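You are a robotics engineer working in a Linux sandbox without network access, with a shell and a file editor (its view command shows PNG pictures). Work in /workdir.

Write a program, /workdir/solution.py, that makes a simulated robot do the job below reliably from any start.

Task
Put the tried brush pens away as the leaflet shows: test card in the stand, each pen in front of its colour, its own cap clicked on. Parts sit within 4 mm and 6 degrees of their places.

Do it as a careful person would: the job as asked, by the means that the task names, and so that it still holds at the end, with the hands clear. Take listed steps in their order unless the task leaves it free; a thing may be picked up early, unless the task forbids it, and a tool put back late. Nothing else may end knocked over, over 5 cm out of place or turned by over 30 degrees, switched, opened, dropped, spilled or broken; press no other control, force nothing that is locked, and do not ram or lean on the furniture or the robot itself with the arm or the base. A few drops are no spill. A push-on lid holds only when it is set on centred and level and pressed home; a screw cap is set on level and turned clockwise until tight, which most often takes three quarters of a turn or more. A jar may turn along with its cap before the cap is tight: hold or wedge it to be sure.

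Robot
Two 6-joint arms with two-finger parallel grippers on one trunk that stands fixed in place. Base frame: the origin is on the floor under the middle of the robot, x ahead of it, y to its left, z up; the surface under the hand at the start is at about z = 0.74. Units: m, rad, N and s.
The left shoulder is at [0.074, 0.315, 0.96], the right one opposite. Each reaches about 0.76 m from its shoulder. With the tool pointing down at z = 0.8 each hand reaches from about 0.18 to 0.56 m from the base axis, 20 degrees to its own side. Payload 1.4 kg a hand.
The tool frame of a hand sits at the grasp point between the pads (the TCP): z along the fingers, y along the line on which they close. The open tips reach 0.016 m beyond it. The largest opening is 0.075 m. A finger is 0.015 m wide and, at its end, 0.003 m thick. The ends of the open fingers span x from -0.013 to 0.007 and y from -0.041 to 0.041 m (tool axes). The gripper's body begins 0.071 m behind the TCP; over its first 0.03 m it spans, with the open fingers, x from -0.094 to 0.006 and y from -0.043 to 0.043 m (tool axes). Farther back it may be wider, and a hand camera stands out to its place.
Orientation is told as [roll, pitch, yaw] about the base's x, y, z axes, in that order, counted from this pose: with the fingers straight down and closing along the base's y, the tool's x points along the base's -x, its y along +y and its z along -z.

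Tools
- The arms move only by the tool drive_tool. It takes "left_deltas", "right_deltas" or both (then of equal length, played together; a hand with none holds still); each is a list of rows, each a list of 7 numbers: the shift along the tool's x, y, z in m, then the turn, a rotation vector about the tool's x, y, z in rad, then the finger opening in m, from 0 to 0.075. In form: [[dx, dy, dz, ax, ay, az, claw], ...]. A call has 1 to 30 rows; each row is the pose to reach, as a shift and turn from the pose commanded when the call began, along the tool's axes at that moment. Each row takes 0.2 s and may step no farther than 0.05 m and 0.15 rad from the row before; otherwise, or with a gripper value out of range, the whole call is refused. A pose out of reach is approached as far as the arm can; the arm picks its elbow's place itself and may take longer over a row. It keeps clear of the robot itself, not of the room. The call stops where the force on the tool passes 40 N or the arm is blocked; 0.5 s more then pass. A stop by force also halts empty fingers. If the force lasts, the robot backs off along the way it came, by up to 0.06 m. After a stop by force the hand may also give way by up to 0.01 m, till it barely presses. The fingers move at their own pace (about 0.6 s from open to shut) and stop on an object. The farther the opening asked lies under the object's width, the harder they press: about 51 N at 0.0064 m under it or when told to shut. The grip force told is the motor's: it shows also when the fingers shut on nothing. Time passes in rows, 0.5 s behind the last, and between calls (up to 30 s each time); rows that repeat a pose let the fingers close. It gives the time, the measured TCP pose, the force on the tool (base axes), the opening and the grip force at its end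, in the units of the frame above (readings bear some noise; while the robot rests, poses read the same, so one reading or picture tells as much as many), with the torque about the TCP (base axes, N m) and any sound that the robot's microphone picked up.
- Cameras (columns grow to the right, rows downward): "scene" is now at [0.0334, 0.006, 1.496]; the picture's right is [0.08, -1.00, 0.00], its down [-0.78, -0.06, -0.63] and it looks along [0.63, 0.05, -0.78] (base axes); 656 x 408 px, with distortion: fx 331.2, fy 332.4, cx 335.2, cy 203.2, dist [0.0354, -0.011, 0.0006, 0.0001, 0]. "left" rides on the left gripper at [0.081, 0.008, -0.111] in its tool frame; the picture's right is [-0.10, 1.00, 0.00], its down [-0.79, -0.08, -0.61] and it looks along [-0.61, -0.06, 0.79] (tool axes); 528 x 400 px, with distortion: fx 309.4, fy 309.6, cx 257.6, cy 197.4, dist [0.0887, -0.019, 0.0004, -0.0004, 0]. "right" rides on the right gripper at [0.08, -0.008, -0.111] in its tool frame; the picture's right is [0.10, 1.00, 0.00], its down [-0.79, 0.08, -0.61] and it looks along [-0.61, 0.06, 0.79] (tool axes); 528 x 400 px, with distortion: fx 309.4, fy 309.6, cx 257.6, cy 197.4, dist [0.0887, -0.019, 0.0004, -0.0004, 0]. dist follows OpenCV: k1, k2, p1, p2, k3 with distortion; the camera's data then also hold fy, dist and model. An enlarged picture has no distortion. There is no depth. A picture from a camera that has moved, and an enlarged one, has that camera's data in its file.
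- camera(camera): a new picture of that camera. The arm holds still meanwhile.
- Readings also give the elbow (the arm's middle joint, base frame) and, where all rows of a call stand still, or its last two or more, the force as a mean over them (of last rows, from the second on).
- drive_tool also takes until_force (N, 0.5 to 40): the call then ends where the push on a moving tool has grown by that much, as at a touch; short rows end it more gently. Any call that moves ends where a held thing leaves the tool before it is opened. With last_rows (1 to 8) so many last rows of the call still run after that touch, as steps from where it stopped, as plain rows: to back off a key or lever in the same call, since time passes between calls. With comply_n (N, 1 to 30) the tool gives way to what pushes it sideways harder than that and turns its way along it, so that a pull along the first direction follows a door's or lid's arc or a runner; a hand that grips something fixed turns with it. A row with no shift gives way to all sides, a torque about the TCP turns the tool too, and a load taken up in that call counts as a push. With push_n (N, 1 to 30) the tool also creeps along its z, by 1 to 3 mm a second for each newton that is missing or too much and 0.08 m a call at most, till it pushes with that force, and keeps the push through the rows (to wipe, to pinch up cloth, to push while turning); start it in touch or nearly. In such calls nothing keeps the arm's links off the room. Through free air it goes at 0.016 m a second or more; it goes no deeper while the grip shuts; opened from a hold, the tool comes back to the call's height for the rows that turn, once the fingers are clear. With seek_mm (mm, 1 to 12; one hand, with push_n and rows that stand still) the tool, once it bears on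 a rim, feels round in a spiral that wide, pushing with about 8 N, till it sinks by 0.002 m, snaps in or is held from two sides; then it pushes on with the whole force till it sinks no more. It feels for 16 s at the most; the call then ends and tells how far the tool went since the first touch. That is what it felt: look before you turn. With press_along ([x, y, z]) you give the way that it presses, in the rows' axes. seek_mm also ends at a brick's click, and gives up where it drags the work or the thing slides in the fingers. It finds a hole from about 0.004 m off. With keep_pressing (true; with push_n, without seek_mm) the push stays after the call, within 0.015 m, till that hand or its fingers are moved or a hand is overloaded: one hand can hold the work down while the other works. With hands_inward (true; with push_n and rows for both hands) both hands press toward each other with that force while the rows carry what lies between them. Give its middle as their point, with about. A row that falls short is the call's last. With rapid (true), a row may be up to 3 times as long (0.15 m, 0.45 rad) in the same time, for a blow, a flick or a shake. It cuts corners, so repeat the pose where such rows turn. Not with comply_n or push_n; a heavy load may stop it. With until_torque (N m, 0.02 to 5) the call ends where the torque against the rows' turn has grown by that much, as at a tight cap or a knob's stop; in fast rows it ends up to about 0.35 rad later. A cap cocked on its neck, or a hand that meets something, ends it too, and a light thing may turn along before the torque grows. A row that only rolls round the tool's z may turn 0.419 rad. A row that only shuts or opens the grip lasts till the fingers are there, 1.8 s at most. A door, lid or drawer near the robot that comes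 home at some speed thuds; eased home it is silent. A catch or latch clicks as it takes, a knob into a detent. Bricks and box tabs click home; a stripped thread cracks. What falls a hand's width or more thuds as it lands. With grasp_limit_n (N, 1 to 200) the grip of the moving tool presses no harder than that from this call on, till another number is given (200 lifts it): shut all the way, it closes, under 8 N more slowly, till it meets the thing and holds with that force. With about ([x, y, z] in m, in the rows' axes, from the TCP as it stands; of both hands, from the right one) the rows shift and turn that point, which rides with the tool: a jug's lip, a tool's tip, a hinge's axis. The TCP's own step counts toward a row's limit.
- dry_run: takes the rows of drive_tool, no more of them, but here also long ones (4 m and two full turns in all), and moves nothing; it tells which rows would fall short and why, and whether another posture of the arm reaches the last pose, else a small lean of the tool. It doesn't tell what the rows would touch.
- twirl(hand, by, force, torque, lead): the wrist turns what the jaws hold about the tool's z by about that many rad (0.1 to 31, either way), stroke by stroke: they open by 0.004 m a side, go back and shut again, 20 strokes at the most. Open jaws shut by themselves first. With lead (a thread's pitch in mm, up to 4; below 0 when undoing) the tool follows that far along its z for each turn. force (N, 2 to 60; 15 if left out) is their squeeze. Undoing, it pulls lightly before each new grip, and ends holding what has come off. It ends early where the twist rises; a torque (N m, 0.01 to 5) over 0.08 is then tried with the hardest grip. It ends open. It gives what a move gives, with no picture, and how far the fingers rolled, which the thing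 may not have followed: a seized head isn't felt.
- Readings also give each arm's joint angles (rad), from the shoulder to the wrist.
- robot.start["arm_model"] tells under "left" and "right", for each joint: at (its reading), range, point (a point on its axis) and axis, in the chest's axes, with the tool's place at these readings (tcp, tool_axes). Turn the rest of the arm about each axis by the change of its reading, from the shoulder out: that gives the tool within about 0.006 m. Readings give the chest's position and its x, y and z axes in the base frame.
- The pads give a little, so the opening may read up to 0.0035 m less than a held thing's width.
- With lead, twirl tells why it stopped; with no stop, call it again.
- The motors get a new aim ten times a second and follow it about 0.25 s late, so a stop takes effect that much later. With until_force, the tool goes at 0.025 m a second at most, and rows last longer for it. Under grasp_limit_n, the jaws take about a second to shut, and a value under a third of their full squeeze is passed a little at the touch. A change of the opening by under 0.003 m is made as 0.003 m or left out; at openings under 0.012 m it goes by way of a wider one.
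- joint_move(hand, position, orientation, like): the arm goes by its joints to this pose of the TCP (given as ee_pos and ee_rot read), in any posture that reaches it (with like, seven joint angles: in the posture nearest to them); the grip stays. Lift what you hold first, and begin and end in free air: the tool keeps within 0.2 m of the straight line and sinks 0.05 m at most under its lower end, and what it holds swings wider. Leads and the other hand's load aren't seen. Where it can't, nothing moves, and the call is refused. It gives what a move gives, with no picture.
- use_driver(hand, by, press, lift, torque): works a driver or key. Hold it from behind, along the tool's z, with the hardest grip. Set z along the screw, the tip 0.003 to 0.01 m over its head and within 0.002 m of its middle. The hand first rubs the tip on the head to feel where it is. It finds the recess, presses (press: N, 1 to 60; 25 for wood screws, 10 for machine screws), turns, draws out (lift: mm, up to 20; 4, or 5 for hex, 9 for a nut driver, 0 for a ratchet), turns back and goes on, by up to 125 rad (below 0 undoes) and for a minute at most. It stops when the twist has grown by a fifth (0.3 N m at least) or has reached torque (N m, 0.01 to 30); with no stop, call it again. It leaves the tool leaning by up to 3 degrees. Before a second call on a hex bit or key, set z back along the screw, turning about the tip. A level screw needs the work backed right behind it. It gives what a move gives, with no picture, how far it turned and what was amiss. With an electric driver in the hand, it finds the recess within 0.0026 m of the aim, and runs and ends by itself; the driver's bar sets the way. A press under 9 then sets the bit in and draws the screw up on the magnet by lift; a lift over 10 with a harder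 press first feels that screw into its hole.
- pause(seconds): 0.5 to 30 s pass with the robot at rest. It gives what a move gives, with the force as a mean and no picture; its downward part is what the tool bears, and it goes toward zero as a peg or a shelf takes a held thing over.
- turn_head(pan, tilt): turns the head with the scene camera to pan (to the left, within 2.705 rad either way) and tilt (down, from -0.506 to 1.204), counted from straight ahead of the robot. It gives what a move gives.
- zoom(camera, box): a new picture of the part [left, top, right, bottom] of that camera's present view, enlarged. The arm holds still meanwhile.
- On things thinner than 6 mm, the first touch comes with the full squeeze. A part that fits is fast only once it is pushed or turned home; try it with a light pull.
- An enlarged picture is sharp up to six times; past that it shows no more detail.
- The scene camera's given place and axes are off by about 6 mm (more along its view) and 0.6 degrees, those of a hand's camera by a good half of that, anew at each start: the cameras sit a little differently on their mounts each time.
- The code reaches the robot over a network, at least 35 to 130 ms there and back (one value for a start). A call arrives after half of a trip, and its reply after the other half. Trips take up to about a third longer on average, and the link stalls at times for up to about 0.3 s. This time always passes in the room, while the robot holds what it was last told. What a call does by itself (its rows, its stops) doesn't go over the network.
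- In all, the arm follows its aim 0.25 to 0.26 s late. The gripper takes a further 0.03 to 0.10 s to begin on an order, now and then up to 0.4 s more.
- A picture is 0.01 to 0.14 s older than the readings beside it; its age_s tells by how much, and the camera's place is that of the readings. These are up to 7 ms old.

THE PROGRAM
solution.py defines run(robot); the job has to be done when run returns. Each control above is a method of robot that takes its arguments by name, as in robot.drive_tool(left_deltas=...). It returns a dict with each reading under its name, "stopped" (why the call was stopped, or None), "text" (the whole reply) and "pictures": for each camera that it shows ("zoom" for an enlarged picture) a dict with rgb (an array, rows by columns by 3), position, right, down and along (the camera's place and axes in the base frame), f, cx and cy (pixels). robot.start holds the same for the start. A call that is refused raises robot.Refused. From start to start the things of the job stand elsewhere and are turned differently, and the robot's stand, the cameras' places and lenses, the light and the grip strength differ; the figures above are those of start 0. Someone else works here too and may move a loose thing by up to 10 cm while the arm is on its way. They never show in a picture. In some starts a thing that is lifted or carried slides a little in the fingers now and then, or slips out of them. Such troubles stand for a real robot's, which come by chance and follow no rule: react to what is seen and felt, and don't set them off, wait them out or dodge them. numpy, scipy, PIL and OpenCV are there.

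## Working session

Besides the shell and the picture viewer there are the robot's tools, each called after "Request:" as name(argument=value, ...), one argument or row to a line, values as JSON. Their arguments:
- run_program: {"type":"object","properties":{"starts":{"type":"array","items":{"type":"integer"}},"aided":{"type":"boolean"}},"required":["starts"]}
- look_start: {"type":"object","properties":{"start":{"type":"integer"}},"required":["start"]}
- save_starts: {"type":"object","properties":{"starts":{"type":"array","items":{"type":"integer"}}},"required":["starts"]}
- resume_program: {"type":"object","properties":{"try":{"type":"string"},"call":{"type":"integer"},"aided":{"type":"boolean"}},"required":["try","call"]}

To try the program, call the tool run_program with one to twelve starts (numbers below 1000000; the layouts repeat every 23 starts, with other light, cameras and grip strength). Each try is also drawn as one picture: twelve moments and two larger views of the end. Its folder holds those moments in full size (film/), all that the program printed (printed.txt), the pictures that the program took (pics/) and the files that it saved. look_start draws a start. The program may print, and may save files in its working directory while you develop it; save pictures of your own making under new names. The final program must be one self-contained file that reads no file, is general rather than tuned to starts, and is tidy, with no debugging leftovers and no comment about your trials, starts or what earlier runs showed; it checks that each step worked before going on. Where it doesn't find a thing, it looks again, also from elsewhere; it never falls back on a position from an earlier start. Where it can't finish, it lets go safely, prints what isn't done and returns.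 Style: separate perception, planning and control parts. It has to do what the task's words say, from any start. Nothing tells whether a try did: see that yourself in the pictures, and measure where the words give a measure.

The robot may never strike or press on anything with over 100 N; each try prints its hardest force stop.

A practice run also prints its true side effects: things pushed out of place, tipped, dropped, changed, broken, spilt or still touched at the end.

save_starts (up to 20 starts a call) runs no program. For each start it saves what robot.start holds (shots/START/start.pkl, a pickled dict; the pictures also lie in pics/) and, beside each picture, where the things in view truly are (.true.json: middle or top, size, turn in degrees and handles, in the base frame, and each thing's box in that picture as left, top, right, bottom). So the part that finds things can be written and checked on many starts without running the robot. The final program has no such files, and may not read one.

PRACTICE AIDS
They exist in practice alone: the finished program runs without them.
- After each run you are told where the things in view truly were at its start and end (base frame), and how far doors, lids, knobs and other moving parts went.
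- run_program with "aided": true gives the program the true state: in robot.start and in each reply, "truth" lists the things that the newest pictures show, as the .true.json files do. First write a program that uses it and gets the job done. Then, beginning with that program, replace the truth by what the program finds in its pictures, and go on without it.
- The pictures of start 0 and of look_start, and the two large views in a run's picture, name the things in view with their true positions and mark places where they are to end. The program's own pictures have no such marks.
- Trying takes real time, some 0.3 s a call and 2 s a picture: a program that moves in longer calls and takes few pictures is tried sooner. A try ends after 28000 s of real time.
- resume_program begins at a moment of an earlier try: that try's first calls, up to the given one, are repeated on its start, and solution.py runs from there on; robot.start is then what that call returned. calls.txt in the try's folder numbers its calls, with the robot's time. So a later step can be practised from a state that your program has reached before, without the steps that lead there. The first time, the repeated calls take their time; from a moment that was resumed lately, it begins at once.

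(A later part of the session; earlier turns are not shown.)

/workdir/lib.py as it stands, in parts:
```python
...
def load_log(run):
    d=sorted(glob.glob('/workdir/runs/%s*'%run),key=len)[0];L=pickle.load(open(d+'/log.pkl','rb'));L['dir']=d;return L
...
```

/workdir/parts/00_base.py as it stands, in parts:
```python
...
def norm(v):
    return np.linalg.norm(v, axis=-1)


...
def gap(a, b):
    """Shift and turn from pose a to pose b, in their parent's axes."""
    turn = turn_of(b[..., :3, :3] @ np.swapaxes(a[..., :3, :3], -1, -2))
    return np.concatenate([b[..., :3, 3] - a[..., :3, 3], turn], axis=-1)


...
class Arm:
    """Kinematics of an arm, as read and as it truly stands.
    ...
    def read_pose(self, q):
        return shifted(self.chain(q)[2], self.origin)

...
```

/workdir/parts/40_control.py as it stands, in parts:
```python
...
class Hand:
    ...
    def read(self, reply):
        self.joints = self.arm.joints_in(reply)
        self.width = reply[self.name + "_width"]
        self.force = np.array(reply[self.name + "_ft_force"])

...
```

```bash
cd /workdir && cat parts/25_things.py; cat lib.py
```

```text
# ---- pens, caps and the card
#
# A pen's frame lies at its butt and a cap's at its mouth, with z up as they end in the stand.
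# The card's lies in the middle of its lower edge, with z up and x out of its back.

class Cylinder:
    """A pen or a cap: a coloured body, maybe with a thinner point on it."""

    def __init__(self, name, radius, body, length):
        self.name, self.radius, self.body, self.length = name, radius, body, length
        self.width, self.samples = 2 * radius, int(body / 0.002)
        self.middle = np.array([0.0, 0.0, body / 2])
        self.corners = box_corners([-radius, -radius, 0], [radius, radius, length])
        self.shape = rod([0, 0, 0], [0, 0, body], radius)
        if length > body:
            self.shape += rod([0, 0, body], [0, 0, length], 0.004)

    def bearings(self, frames, view):
        """The axis, the way across it and the way toward the eye that is square to it."""
        axis = frames[..., :3, 2]
        toward = unit(across(view.eye - frames[..., :3, 3], axis))
        return axis, np.cross(axis, toward), toward

    def probes(self, frames, view):
        """Points that should show the colour, and points just outside that should not."""
        axis, side, _ = (v[:, None] for v in self.bearings(frames, view))
        base, r = frames[:, None, :3, 3], self.radius
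        along = np.linspace(0.004, self.body - 0.004, 8)[:, None]
        inner = [base + along * axis + share * r * side for share in (-0.65, 0.0, 0.65)]
        outer = [base + along * axis + share * r * side for share in (-1.4, 1.4)]
        for end, sign in ((base, -1), (base + self.body * axis, 1)):
            sight = unit(view.eye - end)
            onward, bulge = sign * unit(across(axis, sight)), r * abs(dot(axis, sight))[..., None]
            shares = np.array([-0.35, -0.12, 0.12, 0.35])[:, None]
            inner.append(end + (bulge - 0.002) * onward + shares * r * side)
            outer.append(end + (bulge + 0.0025) * onward + shares * r * side)
        return np.concatenate(inner, 1), np.concatenate(outer, 1)

    def outline(self, frame, view):
        """The body's outline as the view shows it, in the form that fit_outline takes."""
        axis, side, toward = self.bearings(frame, view)
        line = frame[:3, 3] + np.linspace(0.003, self.body - 0.003, self.samples)[:, None] * axis
        lean = self.radius / norm(across(view.eye - line[0], axis))
        points = [line + self.radius * (sign * math.sqrt(max(0, 1 - lean ** 2)) * side + lean * toward)
                  for sign in (-1, 1)]
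        onward, inside = [p + 1e-4 * axis for p in points], [line, line]
        angles = np.linspace(-1.1, 1.1, 11)[:, None]
        for end, sign in ((frame[:3, 3], -1), (frame[:3, 3] + self.body * axis, 1)):
            bulge = -np.sign(dot(view.eye - end, sign * axis)) * toward
            for target, turned in ((points, angles), (onward, angles + 0.01)):
                target.append(end + (self.radius - 0.0003) * (np.cos(turned) * bulge + np.sin(turned) * side))
            inside.append(np.tile(end - sign * 0.01 * axis, (len(angles), 1)))
        points = np.vstack(points)
        return points, np.vstack(onward), np.vstack(inside), np.ones(len(points), bool)

    def marking(self, frame, view, colour):
        """How well the white marks and the point show where this way round has them."""
        _, side, toward = self.bearings(frame, view)

        def seen(low, high, depth):
            heights = np.linspace(low, high, 16)[:, None, None] * frame[:3, 2]
            angles = np.linspace(-0.6, 0.6, 5)[:, None]
            points = frame[:3, 3] + heights + depth * (np.cos(angles) * toward + np.sin(angles) * side)
            rgb = view.sample(view.project(points))
            shown = view.shows(points.reshape(-1, 3)).reshape(points.shape[:2])
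            paleness = rgb.min(-1) / np.maximum(rgb.max(-1), 0.01)
            return paleness * shown, view.sample(view.project(points), view.tint(colour)) * shown

        if self.length == self.body:
            ring = np.median(seen(0.001, 0.012, self.radius)[0], axis=1)
            return ring[3:12].max() - max(ring[:5].min(), ring[9:].min())
        return (seen(0.06, 0.09, self.radius)[0].mean()
                + seen(self.length - 0.013, self.length - 0.004, 0.001)[1].mean())

    def reversed(self, frame):
        return frame @ pose(about(0, math.pi), [0, 0, self.body])


class Card:
    """The test card, known by its six squares of colour."""

    name = "card"
    width = CARD_THICKNESS
    SQUARE = np.array([[0, 0.016, 0.0154], [0, -0.016, 0.0174], [0, -0.0154, -0.0154], [0, 0.0154, -0.0174]])
    middle = np.array([0.0, 0.0, CARD_HEIGHT / 2])
    corners = box_corners([-width / 2, -CARD_LENGTH / 2, 0], [width / 2, CARD_LENGTH / 2, CARD_HEIGHT])
    shape = block(corners[0], corners[-1], 0.01)
    squares = HOLES + [-width / 2, 0, 0.0826]

    def __init__(self):
        starts, ends = self.SQUARE, np.roll(self.SQUARE, 1, 0)
        line = (starts + np.linspace(0.13, 0.87, 5)[:, None, None] * (ends - starts)).reshape(-1, 3)
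        onward = line + 0.01 * np.tile(ends - starts, (5, 1))
        self.edges, (self.inner, self.outer) = (
            [(self.squares[:, None] + points).reshape(-1, 3) for points in group]
            for group in ((line, onward, 0.9 * line), (0.65 * starts, 0.65 * (starts + ends))))

    def probes(self, frames, view):
        return place(frames, self.inner), place(frames, self.outer)

    def outline(self, frame, view):
        facing = dot(unit(view.eye - place(frame, self.middle)), -frame[:3, 0]) > 0.15
        return [place(frame, points) for points in self.edges] + [np.full(len(self.edges[0]), facing)]

    def colours(self, frame, view):
        """The squares' colours from left to right; None unless each shows once."""
        pixels = view.project(place(frame, self.inner)).reshape(6, 4, 2)
        shares = np.array([view.sample(pixels, view.tint(name)).mean(1) for name in COLOURS])
        names = [list(COLOURS)[i] for i in shares.argmax(0)]
        return names if len(set(names)) == 6 and shares.max(0).min() > 0.3 else None


PEN = Cylinder("pen", 0.007, 0.0955, 0.132)
CAP = Cylinder("cap", 0.0075, 0.045, 0.045)
CARD = Card()


def likeness(views, kind, colour, frames):
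    """How well a part at each frame fills its colour in the views; 1 at best."""
    total = 0.0
    for view in views:
        image = view.tint(colour) if kind is CARD else view.filled(colour, place(frames[0], kind.middle))
        inner, outer = (view.sample(view.project(points), image).mean(1) for points in kind.probes(frames, view))
        total = total + inner - outer
    return total / len(views)


class Guess:
    """A part's pose, with its spread in shift and turn about the axes of a pivot frame."""

    def __init__(self, frame, pivot, shift, turn):
        self.frame, self.pivot = frame, pivot
        self.spread = np.r_[np.broadcast_to(shift, 3), np.broadcast_to(turn, 3)]

    def moved(self, x):
        return self.pivot @ nudge(x) @ inverse(self.pivot) @ self.frame


def search(views, kind, colour, guess, random):
    """The move from a guess that makes a part fill its colour best."""
    mean, covariance = np.zeros(6), np.eye(6) * 1.5
    for _ in range(7):
        x = np.vstack([mean, random.multivariate_normal(mean, covariance, 700)])
        score = likeness(views, kind, colour, guess.moved(x * guess.spread)) - 0.008 * dot(x, x)
        best = x[np.argsort(-score)[:40]]
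        mean, covariance = best[:10].mean(0), 1.3 * np.cov(best.T) + 1e-4 * np.eye(6)
    return mean * guess.spread


def measure(views, kind, colour, guess, random=None):
    """A part's pose from its edges in some views, and the Fit.

    Each view may be off sideways by its slack, and may show the part a little thicker or
    thinner than it is. With `random`, a wide search comes first.
    """
    spread = np.r_[guess.spread, np.ravel([[view.slack, view.slack, 0.00015] for view in views])]
    start = np.zeros(len(spread))
    if random is not None:
        start[:6] = search(views, kind, colour, guess, random)

    def outline(x, view):
        *aside, swell = x[6:].reshape(-1, 3)[views.index(view)]
        points, onward, inside, wanted = kind.outline(shifted(guess.moved(x[:6]), view.frame[:3, :2] @ aside), view)
        outward = swell * unit(points - inside)
        return points + outward, onward + outward, inside, wanted

    fit = fit_outline(views, outline, edges_of(colour), spread, (0.004, 0.003, 0.002, 0.001), 0.0001, start)
    return guess.moved(fit.x[:6]), fit


def right_way_round(views, kind, colour, frame):
    """A cylinder's frame or its reverse, as its marks tell, and how plainly they tell."""
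    lead = sum(kind.marking(frame, view, colour) - kind.marking(kind.reversed(frame), view, colour)
               for view in views)
    return (frame if lead > 0 else kind.reversed(frame)), abs(lead)


def find_cylinders(view, kind, colour, screen):
    """Blobs that may be such a part on the table, best first: for each its likeness and
    its rough frames, lying and (for a cap) standing."""
    centre = view.at_height(view.size / 2, TABLE_Z)
    scale = view.pixels_per_metre(centre)
    mask = cv2.morphologyEx((view.filled(colour, centre) > 0.5).astype(np.uint8), cv2.MORPH_OPEN,
                            np.ones((int(0.003 * scale) + 1,) * 2))
    _, _, stats, centres = cv2.connectedComponentsWithStats(mask)
    lying = [(about(2, yaw)[:, 0], TABLE_Z + 0.014) for yaw in np.arange(24) * math.pi / 24]
    postures = [lying] if kind is PEN else [lying, [(UP, BOARD_Z + kind.body / 2)]]
    found = []
    for area, centre in zip(stats[1:, 4] / scale ** 2, centres[1:]):
        spot = view.at_height(centre, TABLE_Z + 0.015)
        if 0.15 < area / (kind.width * kind.body) < 1.9 and not screen.hides(view.eye, spot[None])[0]:
            best = []
            for ways in postures:
                frames = np.array([upright_on(axis, view.at_height(centre, z) - share * kind.body * axis)
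                                   for axis, z in ways for share in np.linspace(0.2, 0.8, 13)])
                scores = likeness([view], kind, colour, frames)
                best.append((scores.max(), frames[scores.argmax()]))
            best.sort(key=lambda item: -item[0])
            found.append((best[0][0], [frame for _, frame in best]))
    return sorted(found, key=lambda item: -item[0])


def resting_guess(kind, frame, shift):
    """A guess for a part that rests on something: loose sideways, firm in height and tilt."""
    tilt = 0.02 if abs(frame[2, 2]) > 0.9 else 0.12 if kind is CAP else 0.04
    return Guess(frame, pose(position=place(frame, kind.middle)), [shift, shift, 0.004], [tilt, tilt, 0.15])


def pin_down(views, kind, colour, frames, random):
    """The pose of a resting cylinder from its rough frames, and how well it fits (2 at best)."""
    results = []
    for frame in frames:
        if kind is CAP and frame[2, 2] > 0.9:
            frame = upright_on(UP, frame[:3, 3])
        frame, fit = measure(views, kind, colour, resting_guess(kind, frame, 0.005), random)
        seeing = [view for view in views if view.shows(place(frame, [kind.middle]))[0]]
        if seeing:
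            if abs(frame[2, 2]) < 0.9:
                frame = right_way_round(seeing, kind, colour, frame)[0]
            results.append((frame, fit.support + likeness(seeing, kind, colour, frame[None])[0]))
    return max(results, key=lambda result: result[1], default=(None, 0.0))


# ---- the things that stand about; their frames lie on the floor under their middles

BOARD_Z, CARD_REST_Z = 0.748, 0.746


def match_upright(view, image, points, weights, low, high, step):
    """The frame (x, y and yaw between low and high) at which weighted points of a thing
    gather most from an image, and how much."""
    low, high = np.array(low, float), np.array(high, float)
    steps = np.array([step, step, step / norm(points[:, :2]).max()])
    scale = view.pixels_per_metre(np.r_[(low + high)[:2] / 2, TABLE_Z])

    def ranked(places, share):
        blurred = cv2.GaussianBlur(image, (0, 0), max(0.4 * share * step * scale, 0.8))
        frames = pose(about(2, places[:, 2]), places * [1, 1, 0])
        scores = np.concatenate([view.sample(view.project(place(some, points)), blurred) @ weights
                                 for some in np.array_split(frames, 1 + len(frames) // 2000)])
        return places[np.argsort(-scores)], scores.max()

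    def grid(low, high, share):
        return np.array(list(itertools.product(*map(np.arange, low, high + 1e-9, share * steps))))

    places, results = ranked(grid(low, high, 1), 1)[0], []
    for _ in range(5):
        best, places = places[0], places[abs((places - places[0]) / steps).max(1) > 1.5]
        for share in (1 / 3, 1 / 9):
            finer, score = ranked(grid(best - 4 * share * steps, best + 4 * share * steps, share), share)
            best = finer[0]
        results.append((pose(about(2, best[2]), best * [1, 1, 0]), score))
    return max(results, key=lambda result: result[1])


def weighted(inner, outer):
    return np.vstack([inner, outer]), np.r_[np.full(len(inner), 1 / len(inner)), np.full(len(outer), -1 / len(outer))]


def rectangle(half_x, half_y, z):
    corners = np.array([[-half_x, -half_y, z], [half_x, -half_y, z], [half_x, half_y, z], [-half_x, half_y, z]])
    return np.vstack([np.linspace(a, b, 8, endpoint=False) for a, b in zip(corners, np.roll(corners, 1, 0))])


class Board:
    """A wooden board of a known size, with fittings on it."""

    def __init__(self, half_x, half_y, z, fittings):
        self.corners = box_corners([-half_x, -half_y, TABLE_Z], [half_x, half_y, z])
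        self.shape = sum(fittings, block(self.corners[0], self.corners[-1], 0.01))
        inner = np.vstack([rectangle(half_x - 0.004, half_y - 0.004, z), rectangle(half_x / 2, half_y / 2, z)[::2]])
        self.pattern = weighted(inner, rectangle(half_x + 0.005, half_y + 0.005, z - 0.003))

    def find(self, view, near, reach):
        """Its frame within reach of a point, and its likeness."""
        image = np.maximum(view.tint("wood"), 0.5 * view.tint("any"))
        return match_upright(view, image, *self.pattern, [*near[:2] - reach, -1.6], [*near[:2] + reach, 1.6], 0.012)


PEN_REST = Board(0.045, 0.125, 0.745, [block([x - 0.006, -0.125, TABLE_Z], [x + 0.006, 0.125, 0.759], 0.008)
                                       for x in (-0.033, 0.033)])
PEG_BOARD = Board(0.045, 0.07, BOARD_Z, [rod([x, y, TABLE_Z], [x, y, 0.76], 0.0045)
                                         for x in (-0.025, 0.025) for y in (-0.05, 0.0, 0.05)])
CARD_REST = block([-0.027, -0.06, -0.006], [0.023, 0.06, 0.016])


def find_card(view, low, high):
    """The rough frame of the card standing in its rest, and its likeness."""
    raised = pose(position=[0, 0, CARD_REST_Z])
    points, weights = weighted(place(raised, CARD.inner), place(raised, CARD.outer))
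    frame, score = match_upright(view, view.tint("any"), points, weights, [*low, -1.1], [*high, 1.1], 0.008)
    return frame @ raised, score


def on_leaflet(y, z):
    """Points on the leaflet's leaning face."""
    y, z = np.broadcast_arrays(y, z)
    return np.stack([0.72 * (z - 0.873), y, z], -1).reshape(-1, 3)


LEAFLET_CORNERS = on_leaflet([[-0.215], [0.215]], [TABLE_Z, 1.01])
LEAFLET = Shape(hull(np.vstack([LEAFLET_CORNERS - [0.008, 0, 0], LEAFLET_CORNERS * [0, 1, 1] + [0.11, 0, 0]])),
                np.vstack([chain_of_balls(LEAFLET_CORNERS[a], LEAFLET_CORNERS[b], 0.005, 0.03)
                           for a, b in ((0, 1), (1, 3), (3, 2))]))


def find_leaflet(view, stand):
    """The frame of the leaflet behind the stand, from the lines between its pictures."""
    grey = view.rgb.mean(-1)
    size = 2 * int(0.003 * view.pixels_per_metre(stand[:3, 3])) + 1
    lines = np.minimum(1 - grey / cv2.morphologyEx(grey, cv2.MORPH_CLOSE, np.ones((size, size))), 0.1)
    columns, rows = np.array([[-0.206], [-0.069], [0.069], [0.206]]), np.array([[0.74], [0.75], [0.854]])
    inner, *outer = (np.vstack([on_leaflet(columns + aside, np.linspace(0.765, 0.945, 20)),
                                on_leaflet(np.linspace(-0.2, 0.2, 16), rows + aside)])
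                     for aside in (0.0, -0.005, 0.005))
    x, y = stand[:2, 3]
    return match_upright(view, lines, *weighted(inner, np.vstack(outer)),
                         [x + 0.13, y - 0.12, -0.3], [x + 0.33, y + 0.24, 0.3], 0.006)
import glob,pickle,sys,json,time
for _f in sorted(glob.glob('/workdir/parts/*.py')): exec(compile(open(_f).read(),_f,'exec'))
np.set_printoptions(precision=4,suppress=True,linewidth=170)
from PIL import Image
def load_log(run):
    d=sorted(glob.glob('/workdir/runs/%s*'%run),key=len)[0];L=pickle.load(open(d+'/log.pkl','rb'));L['dir']=d;return L
def view_of(L,e):
    F=sorted(glob.glob(L['dir']+'/pics/*_zoom.png'),key=lambda f:int(f.split('/')[-1].split('_')[0]));f=F[[x['n'] for x in L['views']].index(e['n'])-len(L['views'])]
    v=View(dict(e['pic'],rgb=np.array(Image.open(f).convert('RGB'))),e['frame'],e['white'],Shape(*e['screen']),e['camera']);v.n=e['n'];return v
def show(views,marks=None,out='/tmp/m.png',cols=3,scale=0.8):
    ims=[]
    for k,v in enumerate(views):
        im=np.ascontiguousarray((v.rgb*235).clip(0,255).astype('u1'))
        if marks:
            for P,c in marks(k,v):
                for p in v.project(np.reshape(P,(-1,3))):
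                    if abs(p).max()<5000: cv2.circle(im,tuple((p*8).round().astype(int)),9,c,-1,cv2.LINE_AA,3)
        cv2.putText(im,str(getattr(v,'n',k)),(3,16),0,0.55,(255,0,255),1);ims.append(cv2.resize(im,None,fx=scale,fy=scale,interpolation=cv2.INTER_AREA))
    h=max(i.shape[0] for i in ims);w=max(i.shape[1] for i in ims);M=np.zeros((h*((len(ims)+cols-1)//cols),w*min(cols,len(ims)),3),'u1')
    for k,i in enumerate(ims): M[k//cols*h:k//cols*h+i.shape[0],k%cols*w:k%cols*w+i.shape[1]]=i
    cv2.imwrite(out,M[...,::-1])
import os
if os.path.exists('/tmp/m.png'): os.remove('/tmp/m.png')
```

View /workdir/start0/pics/000_scene.png

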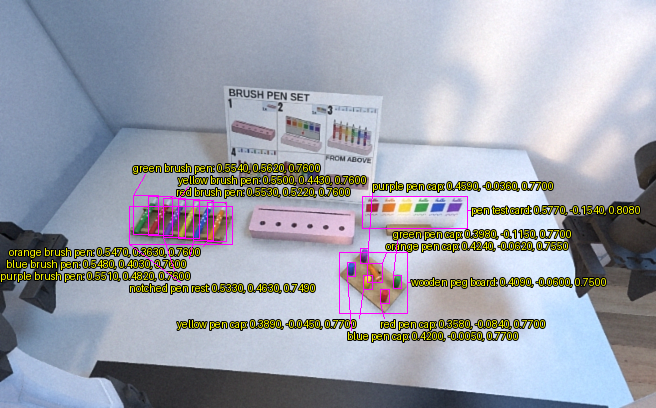

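```bash
cd /workdir && cat > /tmp/ls.py <<'E'
import json,glob
for s in range(23):
    T={}
    for f in glob.glob('shots/%d/pics/*.true.json'%s)+glob.glob('shots/%d/*.true.json'%s):
        j=json.load(open(f)); 
        for x in (j if isinstance(j,list) else j.get('things',[])): T[x['name']]=x
    if s==0: print(list(T)); print(T['pen test card'])
    def d(n):
        x=T.get(n); return '-' if not x else '%s %s'%([round(v,3) for v in (x.get('centre') or x.get('middle'))][:2],x.get('turn',x.get('yaw')))
    print(s,'stand',d('pink pen stand'),'card',d('pen test card'),'rest',d('notched pen rest'),'pegs',d('wooden peg board'))
E
python3 /tmp/ls.py; cat stands0.json | head -c 900; cat t13.py | head -50; cat mock.py | head -60
```

```text
['pen test card', 'red brush pen', 'orange brush pen', 'yellow brush pen', 'green brush pen', 'blue brush pen', 'purple brush pen', 'red pen cap', 'orange pen cap', 'yellow pen cap', 'green pen cap', 'blue pen cap', 'purple pen cap', 'notched pen rest', 'wooden peg board']
{'name': 'pen test card', 'centre': [0.577, -0.154, 0.808], 'size': [0.25, 0.003, 0.124], 'yaw': -85.0, 'tilt': 2, 'foot_top_z': [0.746, 0.87]}
0 stand - card [0.577, -0.154] -85.0 rest [0.533, 0.463] -92.0 pegs [0.409, -0.06] -128.0
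1 stand - card [0.689, -0.364] -80.0 rest [0.526, 0.296] -81.0 pegs [0.449, -0.18] -94.0
2 stand [0.6, -0.07] -90.0 card [0.719, -0.392] -76.0 rest [0.437, 0.19] -98.0 pegs [0.453, -0.3] -69.0
3 stand [0.65, 0.03] -90.0 card [0.743, -0.272] -62.0 rest [0.51, 0.276] -102.0 pegs [0.439, -0.155] -87.0
4 stand [0.55, -0.02] -90.0 card [0.719, -0.323] -103.0 rest [0.492, 0.286] -105.0 pegs [0.443, -0.18] -89.0
5 stand - card [0.74, -0.35] -85.0 rest [0.572, 0.318] -79.0 pegs -
6 stand [0.6, 0.13] -90.0 card [0.776, -0.126] -63.0 rest [0.526, 0.419] -119.0 pegs [0.435, -0.023] -96.0
7 stand [0.55, -0.07] -90.0 card [0.62, -0.354] -109.0 rest [0.497, 0.238] -70.0 pegs [0.423, -0.214] -103.0
8 stand [0.55, 0.03] -90.0 card [0.697, -0.275] -122.0 rest [0.41, 0.326] -66.0 pegs [0.411, -0.215] -121.0
9 stand [0.6, 0.08] -90.0 card [0.779, -0.197] -120.0 rest [0.443, 0.375] -88.0 pegs [0.386, -0.095] -90.0
10 stand - card [0.798, -0.316] -118.0 rest [0.545, 0.325] -98.0 pegs [0.511, -0.259] -121.0
11 stand [0.6, 0.03] -90.0 card [0.664, -0.269] -115.0 rest [0.497, 0.349] -63.0 pegs [0.47, -0.248] -95.0
12 stand [0.55, 0.03] -90.0 card [0.679, -0.302] -63.0 rest [0.417, 0.323] -106.0 pegs [0.439, -0.183] -96.0
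13 stand [0.55, -0.07] -90.0 card [0.684, -0.275] -83.0 rest [0.511, 0.259] -79.0 pegs [0.406, -0.334] -57.0
14 stand [0.55, 0.03] -90.0 card [0.596, -0.311] -97.0 rest [0.467, 0.335] -88.0 pegs [0.389, -0.143] -91.0
15 stand - card [0.669, -0.241] -116.0 rest [0.504, 0.358] -101.0 pegs [0.453, -0.169] -93.0
16 stand [0.55, -0.02] -90.0 card [0.588, -0.351] -83.0 rest [0.521, 0.315] -98.0 pegs [0.417, -0.286] -86.0
17 stand - card [0.732, -0.27] -65.0 rest [0.572, 0.342] -97.0 pegs [0.44, -0.222] -60.0
18 stand [0.55, 0.08] -90.0 card [0.599, -0.228] -97.0 rest [0.497, 0.394] -63.0 pegs [0.446, -0.232] -57.0
19 stand - card [0.651, -0.328] -88.0 rest [0.449, 0.269] -110.0 pegs [0.381, -0.231] -76.0
20 stand - card [0.775, -0.343] -79.0 rest [0.527, 0.306] -101.0 pegs [0.477, -0.218] -69.0
21 stand [0.55, 0.03] -90.0 card [0.706, -0.283] -74.0 rest [0.397, 0.224] -107.0 pegs [0.532, -0.249] -103.0
22 stand [0.6, -0.02] -90.0 card [0.723, -0.354] -78.0 rest [0.513, 0.262] -88.0 pegs [0.396, -0.165] -86.0
{"0": [0.5280000000000002, 0.13399999999999973, -3.0000000000000004], "1": [0.6120000000000003, -0.016000000000000403, -2.0], "2": [0.5760000000000003, -0.07800000000000046, -3.0000000000000004], "3": [0.6320000000000003, 0.03599999999999964, -1.0], "4": [0.5240000000000002, -0.020000000000000406, -3.0000000000000004], "5": [0.6440000000000003, -0.02400000000000041, -3.0000000000000004], "6": [0.5880000000000003, 0.17199999999999976, -3.0000000000000004], "7": [0.5240000000000002, -0.062000000000000444, -2.0], "8": [0.5360000000000003, 0.03599999999999964, 7.0], "9": [0.5720000000000003, 0.08599999999999969, -2.0], "10": [0.5540000000000003, 0.3079999999999999, -10.0], "11": [0.5980000000000003, 0.011999999999999622, 3.0000000000000004], "12": [0.35400000000000004, 0.3079999999999999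, -18.0], "13": [0.5420000000000003, -0.06000000000000044, -2.0], "14": [0.4020000000000001, 0.31799999999exec(open('lib.py').read())
rng=np.random.default_rng(0)
for k in (PEN,CAP):
    t=time.time();P=HANDLINGS[k].passes;print(k.name,P.shape,np.isfinite(P).mean(),time.time()-t)
    np.save('/tmp/passes_%s.npy'%k.name,P)
def desc(H):
    return 'phi%.0f s%.0f'%(np.degrees(np.arctan2(H[0,2],H[2,2])),place(inverse(H),PAD)[2]*1e3)
arms={n:Arm(n) for n in HANDS}
for sx,sy in ((.55,.13),(.65,-.02),(.65,.13),(.65,-.07)):
    stand=pose(position=[sx-.0178,sy,.78]);O=ROOM+block([STAND_FRONT,-.138,-.04],[STAND_BACK,.138,0]).at(stand)+CARD.shape.at(shifted(stand,[SLOT_X,0,-.02]))+LEAFLET.at(pose(position=[sx+.18,sy+.05,0]))
    for kind in (PEN,CAP):
      o=[]
      for i in (0,2,5):
        G=[shifted(stand,HOLES[j]-HOLE_DEPTH*UP) for j in range(6)]
        oo=sum([PEN.shape.at(G[j]) for j in range(6) if j!=i]+[CAP.shape.at(shifted(G[j],PEN.body*UP)) for j in range(6) if j!=i and kind is CAP],O)
        t=time.time();pl=Plan(arms,kind,shifted(G[i],PEN.body*UP*(kind is CAP)),oo)
        for n in HANDS:
            c=pl.mount_costs(n,pl.handling.grips).min(1);o.append('%d%s %.1f %s n%d'%(i,n[0],c.min(),desc(pl.handling.grips[c.argmin()]),np.isfinite(c).sum()) if np.isfinite(c.min()) else '')
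      print(sx,sy,kind.name,' | '.join(o),round(time.time()-t,1))
import pickle,sys,numpy as np
ns={};exec(open('solution.py').read(),ns)
st=pickle.load(open('shots/0/start.pkl','rb'))
class R:
    start=st;Refused=RuntimeError;n=0
    def __getattr__(s,k):
        def f(**kw):
            R.n+=1;d=dict(st);d['pictures']=dict(st['pictures'],zoom=st['pictures']['scene']);return d
        return f
ns['dump']=lambda:None;ns['print']=lambda *a,**k:None
ns['run'](R());print('mock calls',R.n)
```

```bash
cd /workdir && ls runs | tail -5; grep -h -E "press|mount" runs/014_start0/notes.txt runs/014_start5/notes.txt | cut -c1-170 | head -40; cat > /tmp/b.py <<'E'
exec(open('/workdir/lib.py').read())
for r in ('014_start0','014_start5'):
    L=load_log(r); C={c['n']:c for c in L['calls']}
    for s in L['sends']:
        c=C[s['n']]; d=s['rows'][-1]-s['q']
        if abs(d).max()>0.06 or c['r'].get('stopped'):
            a=Arm(s['hand']); g=gap(a.read_pose(s['q']),a.read_pose(s['rows'][-1]))
            print(r,s['n'],d.round(2),(g[:3]*1e3).round(),'%.2f'%norm(g[3:]),c['r'][s['hand']+'_ft_force'],c['r'].get('stopped'),c['r'].get('heard'))
E
python3 /tmp/b.py
```

```text
012_start0
012_start5
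013_start0
014_start0
014_start5
#88 193s mount right 0.00 phi-120 s82
#139 295s mount right 0.00 phi-150 s82
#250 494s mount right 0.76 phi-88 s37
#262 521s   press 8 [-1.  -1.4  9. ] -2.3 {} [] ([0.529, 0.192, 0.871], 2)
#263 522s   press 14 [-0.6  1.  16.2] -7.2 {} [] ([0.529, 0.192, 0.871], 2)
#264 524s   press 20 [ 0.6  1.6 21.7] -13.1 {'heard': 'snap'} [] ([0.529, 0.192, 0.87], 2)
#265 525s   press 26 [-2.  -2.9  7.5] -1.3 {} [] ([0.529, 0.192, 0.87], 2)
#287 569s mount left 0.01 phi-134 s35
#297 591s   press 8 [ 0.9 -0.7 10.1] -0.2 {} [] ([0.533, 0.066, 0.871], 2)
#298 593s   press 14 [ 0.1 -0.5 16.7] -3.2 {'heard': 'snap'} [] ([0.533, 0.067, 0.87], 1)
#299 594s   press 20 [-0.6  1.3 21.7] -6.9 {} [] ([0.534, 0.067, 0.87], 1)
#300 595s   press 26 [ 0.   0.9 23.7] -12.8 {} [] ([0.532, 0.068, 0.87], 1)
#301 597s   press 32 [ 1.1  1.1 32.6] -14.6 {} [] ([0.532, 0.068, 0.87], 1)
#91 191s mount right 0.00 phi-120 s80
#142 289s mount right 0.00 phi-135 s80
#171 345s mount left 0.01 phi-135 s40
#182 371s   press 8 [ 0.8 -0.8  9.5] -1.2 {} [] ([0.633, 0.043, 0.871], 0)
#183 372s   press 14 [ 1.5 -0.9 17.5] -4.9 {} [] ([0.632, 0.043, 0.871], 0)
#184 374s   press 20 [-0.9  0.  20. ] -10.3 {'heard': 'snap'} [] ([0.631, 0.043, 0.87], 0)
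#185 375s   press 26 [ 2.2 -0.6 23.7] -18.0 {} [] ([0.629, 0.045, 0.87], 2)
#186 377s   press 32 [ 3.5 -1.5 31.7] -20.5 {} [] ([0.629, 0.045, 0.87], 2)
#210 426s mount right 0.66 phi-91 s46
#219 447s   press 8 [0.4 0.5 9.2] -3.6 {} [] ([0.631, -0.083, 0.871], 1)
#220 449s   press 14 [-0.2 -1.  14.6] -8.5 {} [] ([0.631, -0.083, 0.871], 0)
#221 450s   press 20 [-0.4  0.7  3.3] -2.5 {'heard': 'snap'} [] ([0.632, -0.083, 0.87], 1)
014_start0 262 [-0.    0.02  0.01  0.14 -0.   -0.  ] [ -6. -10. -42.] 0.17 [-1.0, -1.4, 9.0] None None
014_start0 263 [ 0.    0.03  0.01  0.25 -0.01 -0.  ] [-12. -21. -70.] 0.29 [-0.6, 1.0, 16.2] None None
014_start0 264 [ 0.    0.04  0.01  0.35 -0.01 -0.01] [-21. -33. -96.] 0.41 [0.6, 1.6, 21.7] None snap
014_start0 265 [-0.    0.06  0.02  0.5  -0.01 -0.  ] [ -33.  -52. -137.] 0.59 [-2.0, -2.9, 7.5] stopped in row 4 (right hand): the arm was blocked; the commanded pose is now the measured one None
014_start0 268 [ 0.   -0.01 -0.   -0.07 -0.01 -0.  ] [ 3.  3. 22.] 0.08 [1.8, 2.0, -1.9] None None
014_start0 297 [-0.    0.01  0.01  0.07  0.03  0.  ] [-17.  10. -17.] 0.10 [0.9, -0.7, 10.1] None None
014_start0 298 [-0.    0.02  0.02  0.12  0.05  0.  ] [-28.  17. -27.] 0.16 [0.1, -0.5, 16.7] None snap
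014_start0 299 [-0.    0.02  0.02  0.17  0.07  0.01] [-40.  25. -35.] 0.22 [-0.6, 1.3, 21.7] None None
014_start0 300 [-0.    0.03  0.03  0.21  0.08  0.  ] [-51.  32. -39.] 0.28 [0.0, 0.9, 23.7] None None
014_start0 301 [-0.    0.04  0.02  0.27  0.1   0.  ] [-65.  40. -47.] 0.35 [1.1, 1.1, 32.6] None None
014_start5 182 [-0.    0.01  0.02  0.09  0.02 -0.  ] [-21.   9. -24.] 0.12 [0.8, -0.8, 9.5] None None
014_start5 183 [-0.    0.02  0.03  0.15  0.03 -0.  ] [-36.  17. -39.] 0.20 [1.5, -0.9, 17.5] None None
014_start5 184 [-0.    0.03  0.02  0.23  0.05 -0.  ] [-50.  26. -50.] 0.28 [-0.9, 0.0, 20.0] None snap
014_start5 185 [-0.    0.04  0.01  0.29  0.05 -0.  ] [-65.  33. -56.] 0.35 [2.2, -0.6, 23.7] None None
014_start5 186 [-0.    0.05  0.04  0.34  0.07 -0.  ] [-83.  42. -66.] 0.43 [3.5, -1.5, 31.7] None None
014_start5 219 [-0.    0.01  0.    0.17  0.    0.  ] [-14.  -7. -47.] 0.18 [0.4, 0.5, 9.2] None None
014_start5 220 [0.   0.02 0.01 0.28 0.   0.  ] [-31. -13. -80.] 0.31 [-0.2, -1.0, 14.6] None None
014_start5 221 [-0.    0.04  0.03  0.42  0.   -0.  ] [ -55.  -24. -120.] 0.48 [-0.4, 0.7, 3.3] stopped in row 4 (right hand): the arm was blocked; the commanded pose is now the measured one snap
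```

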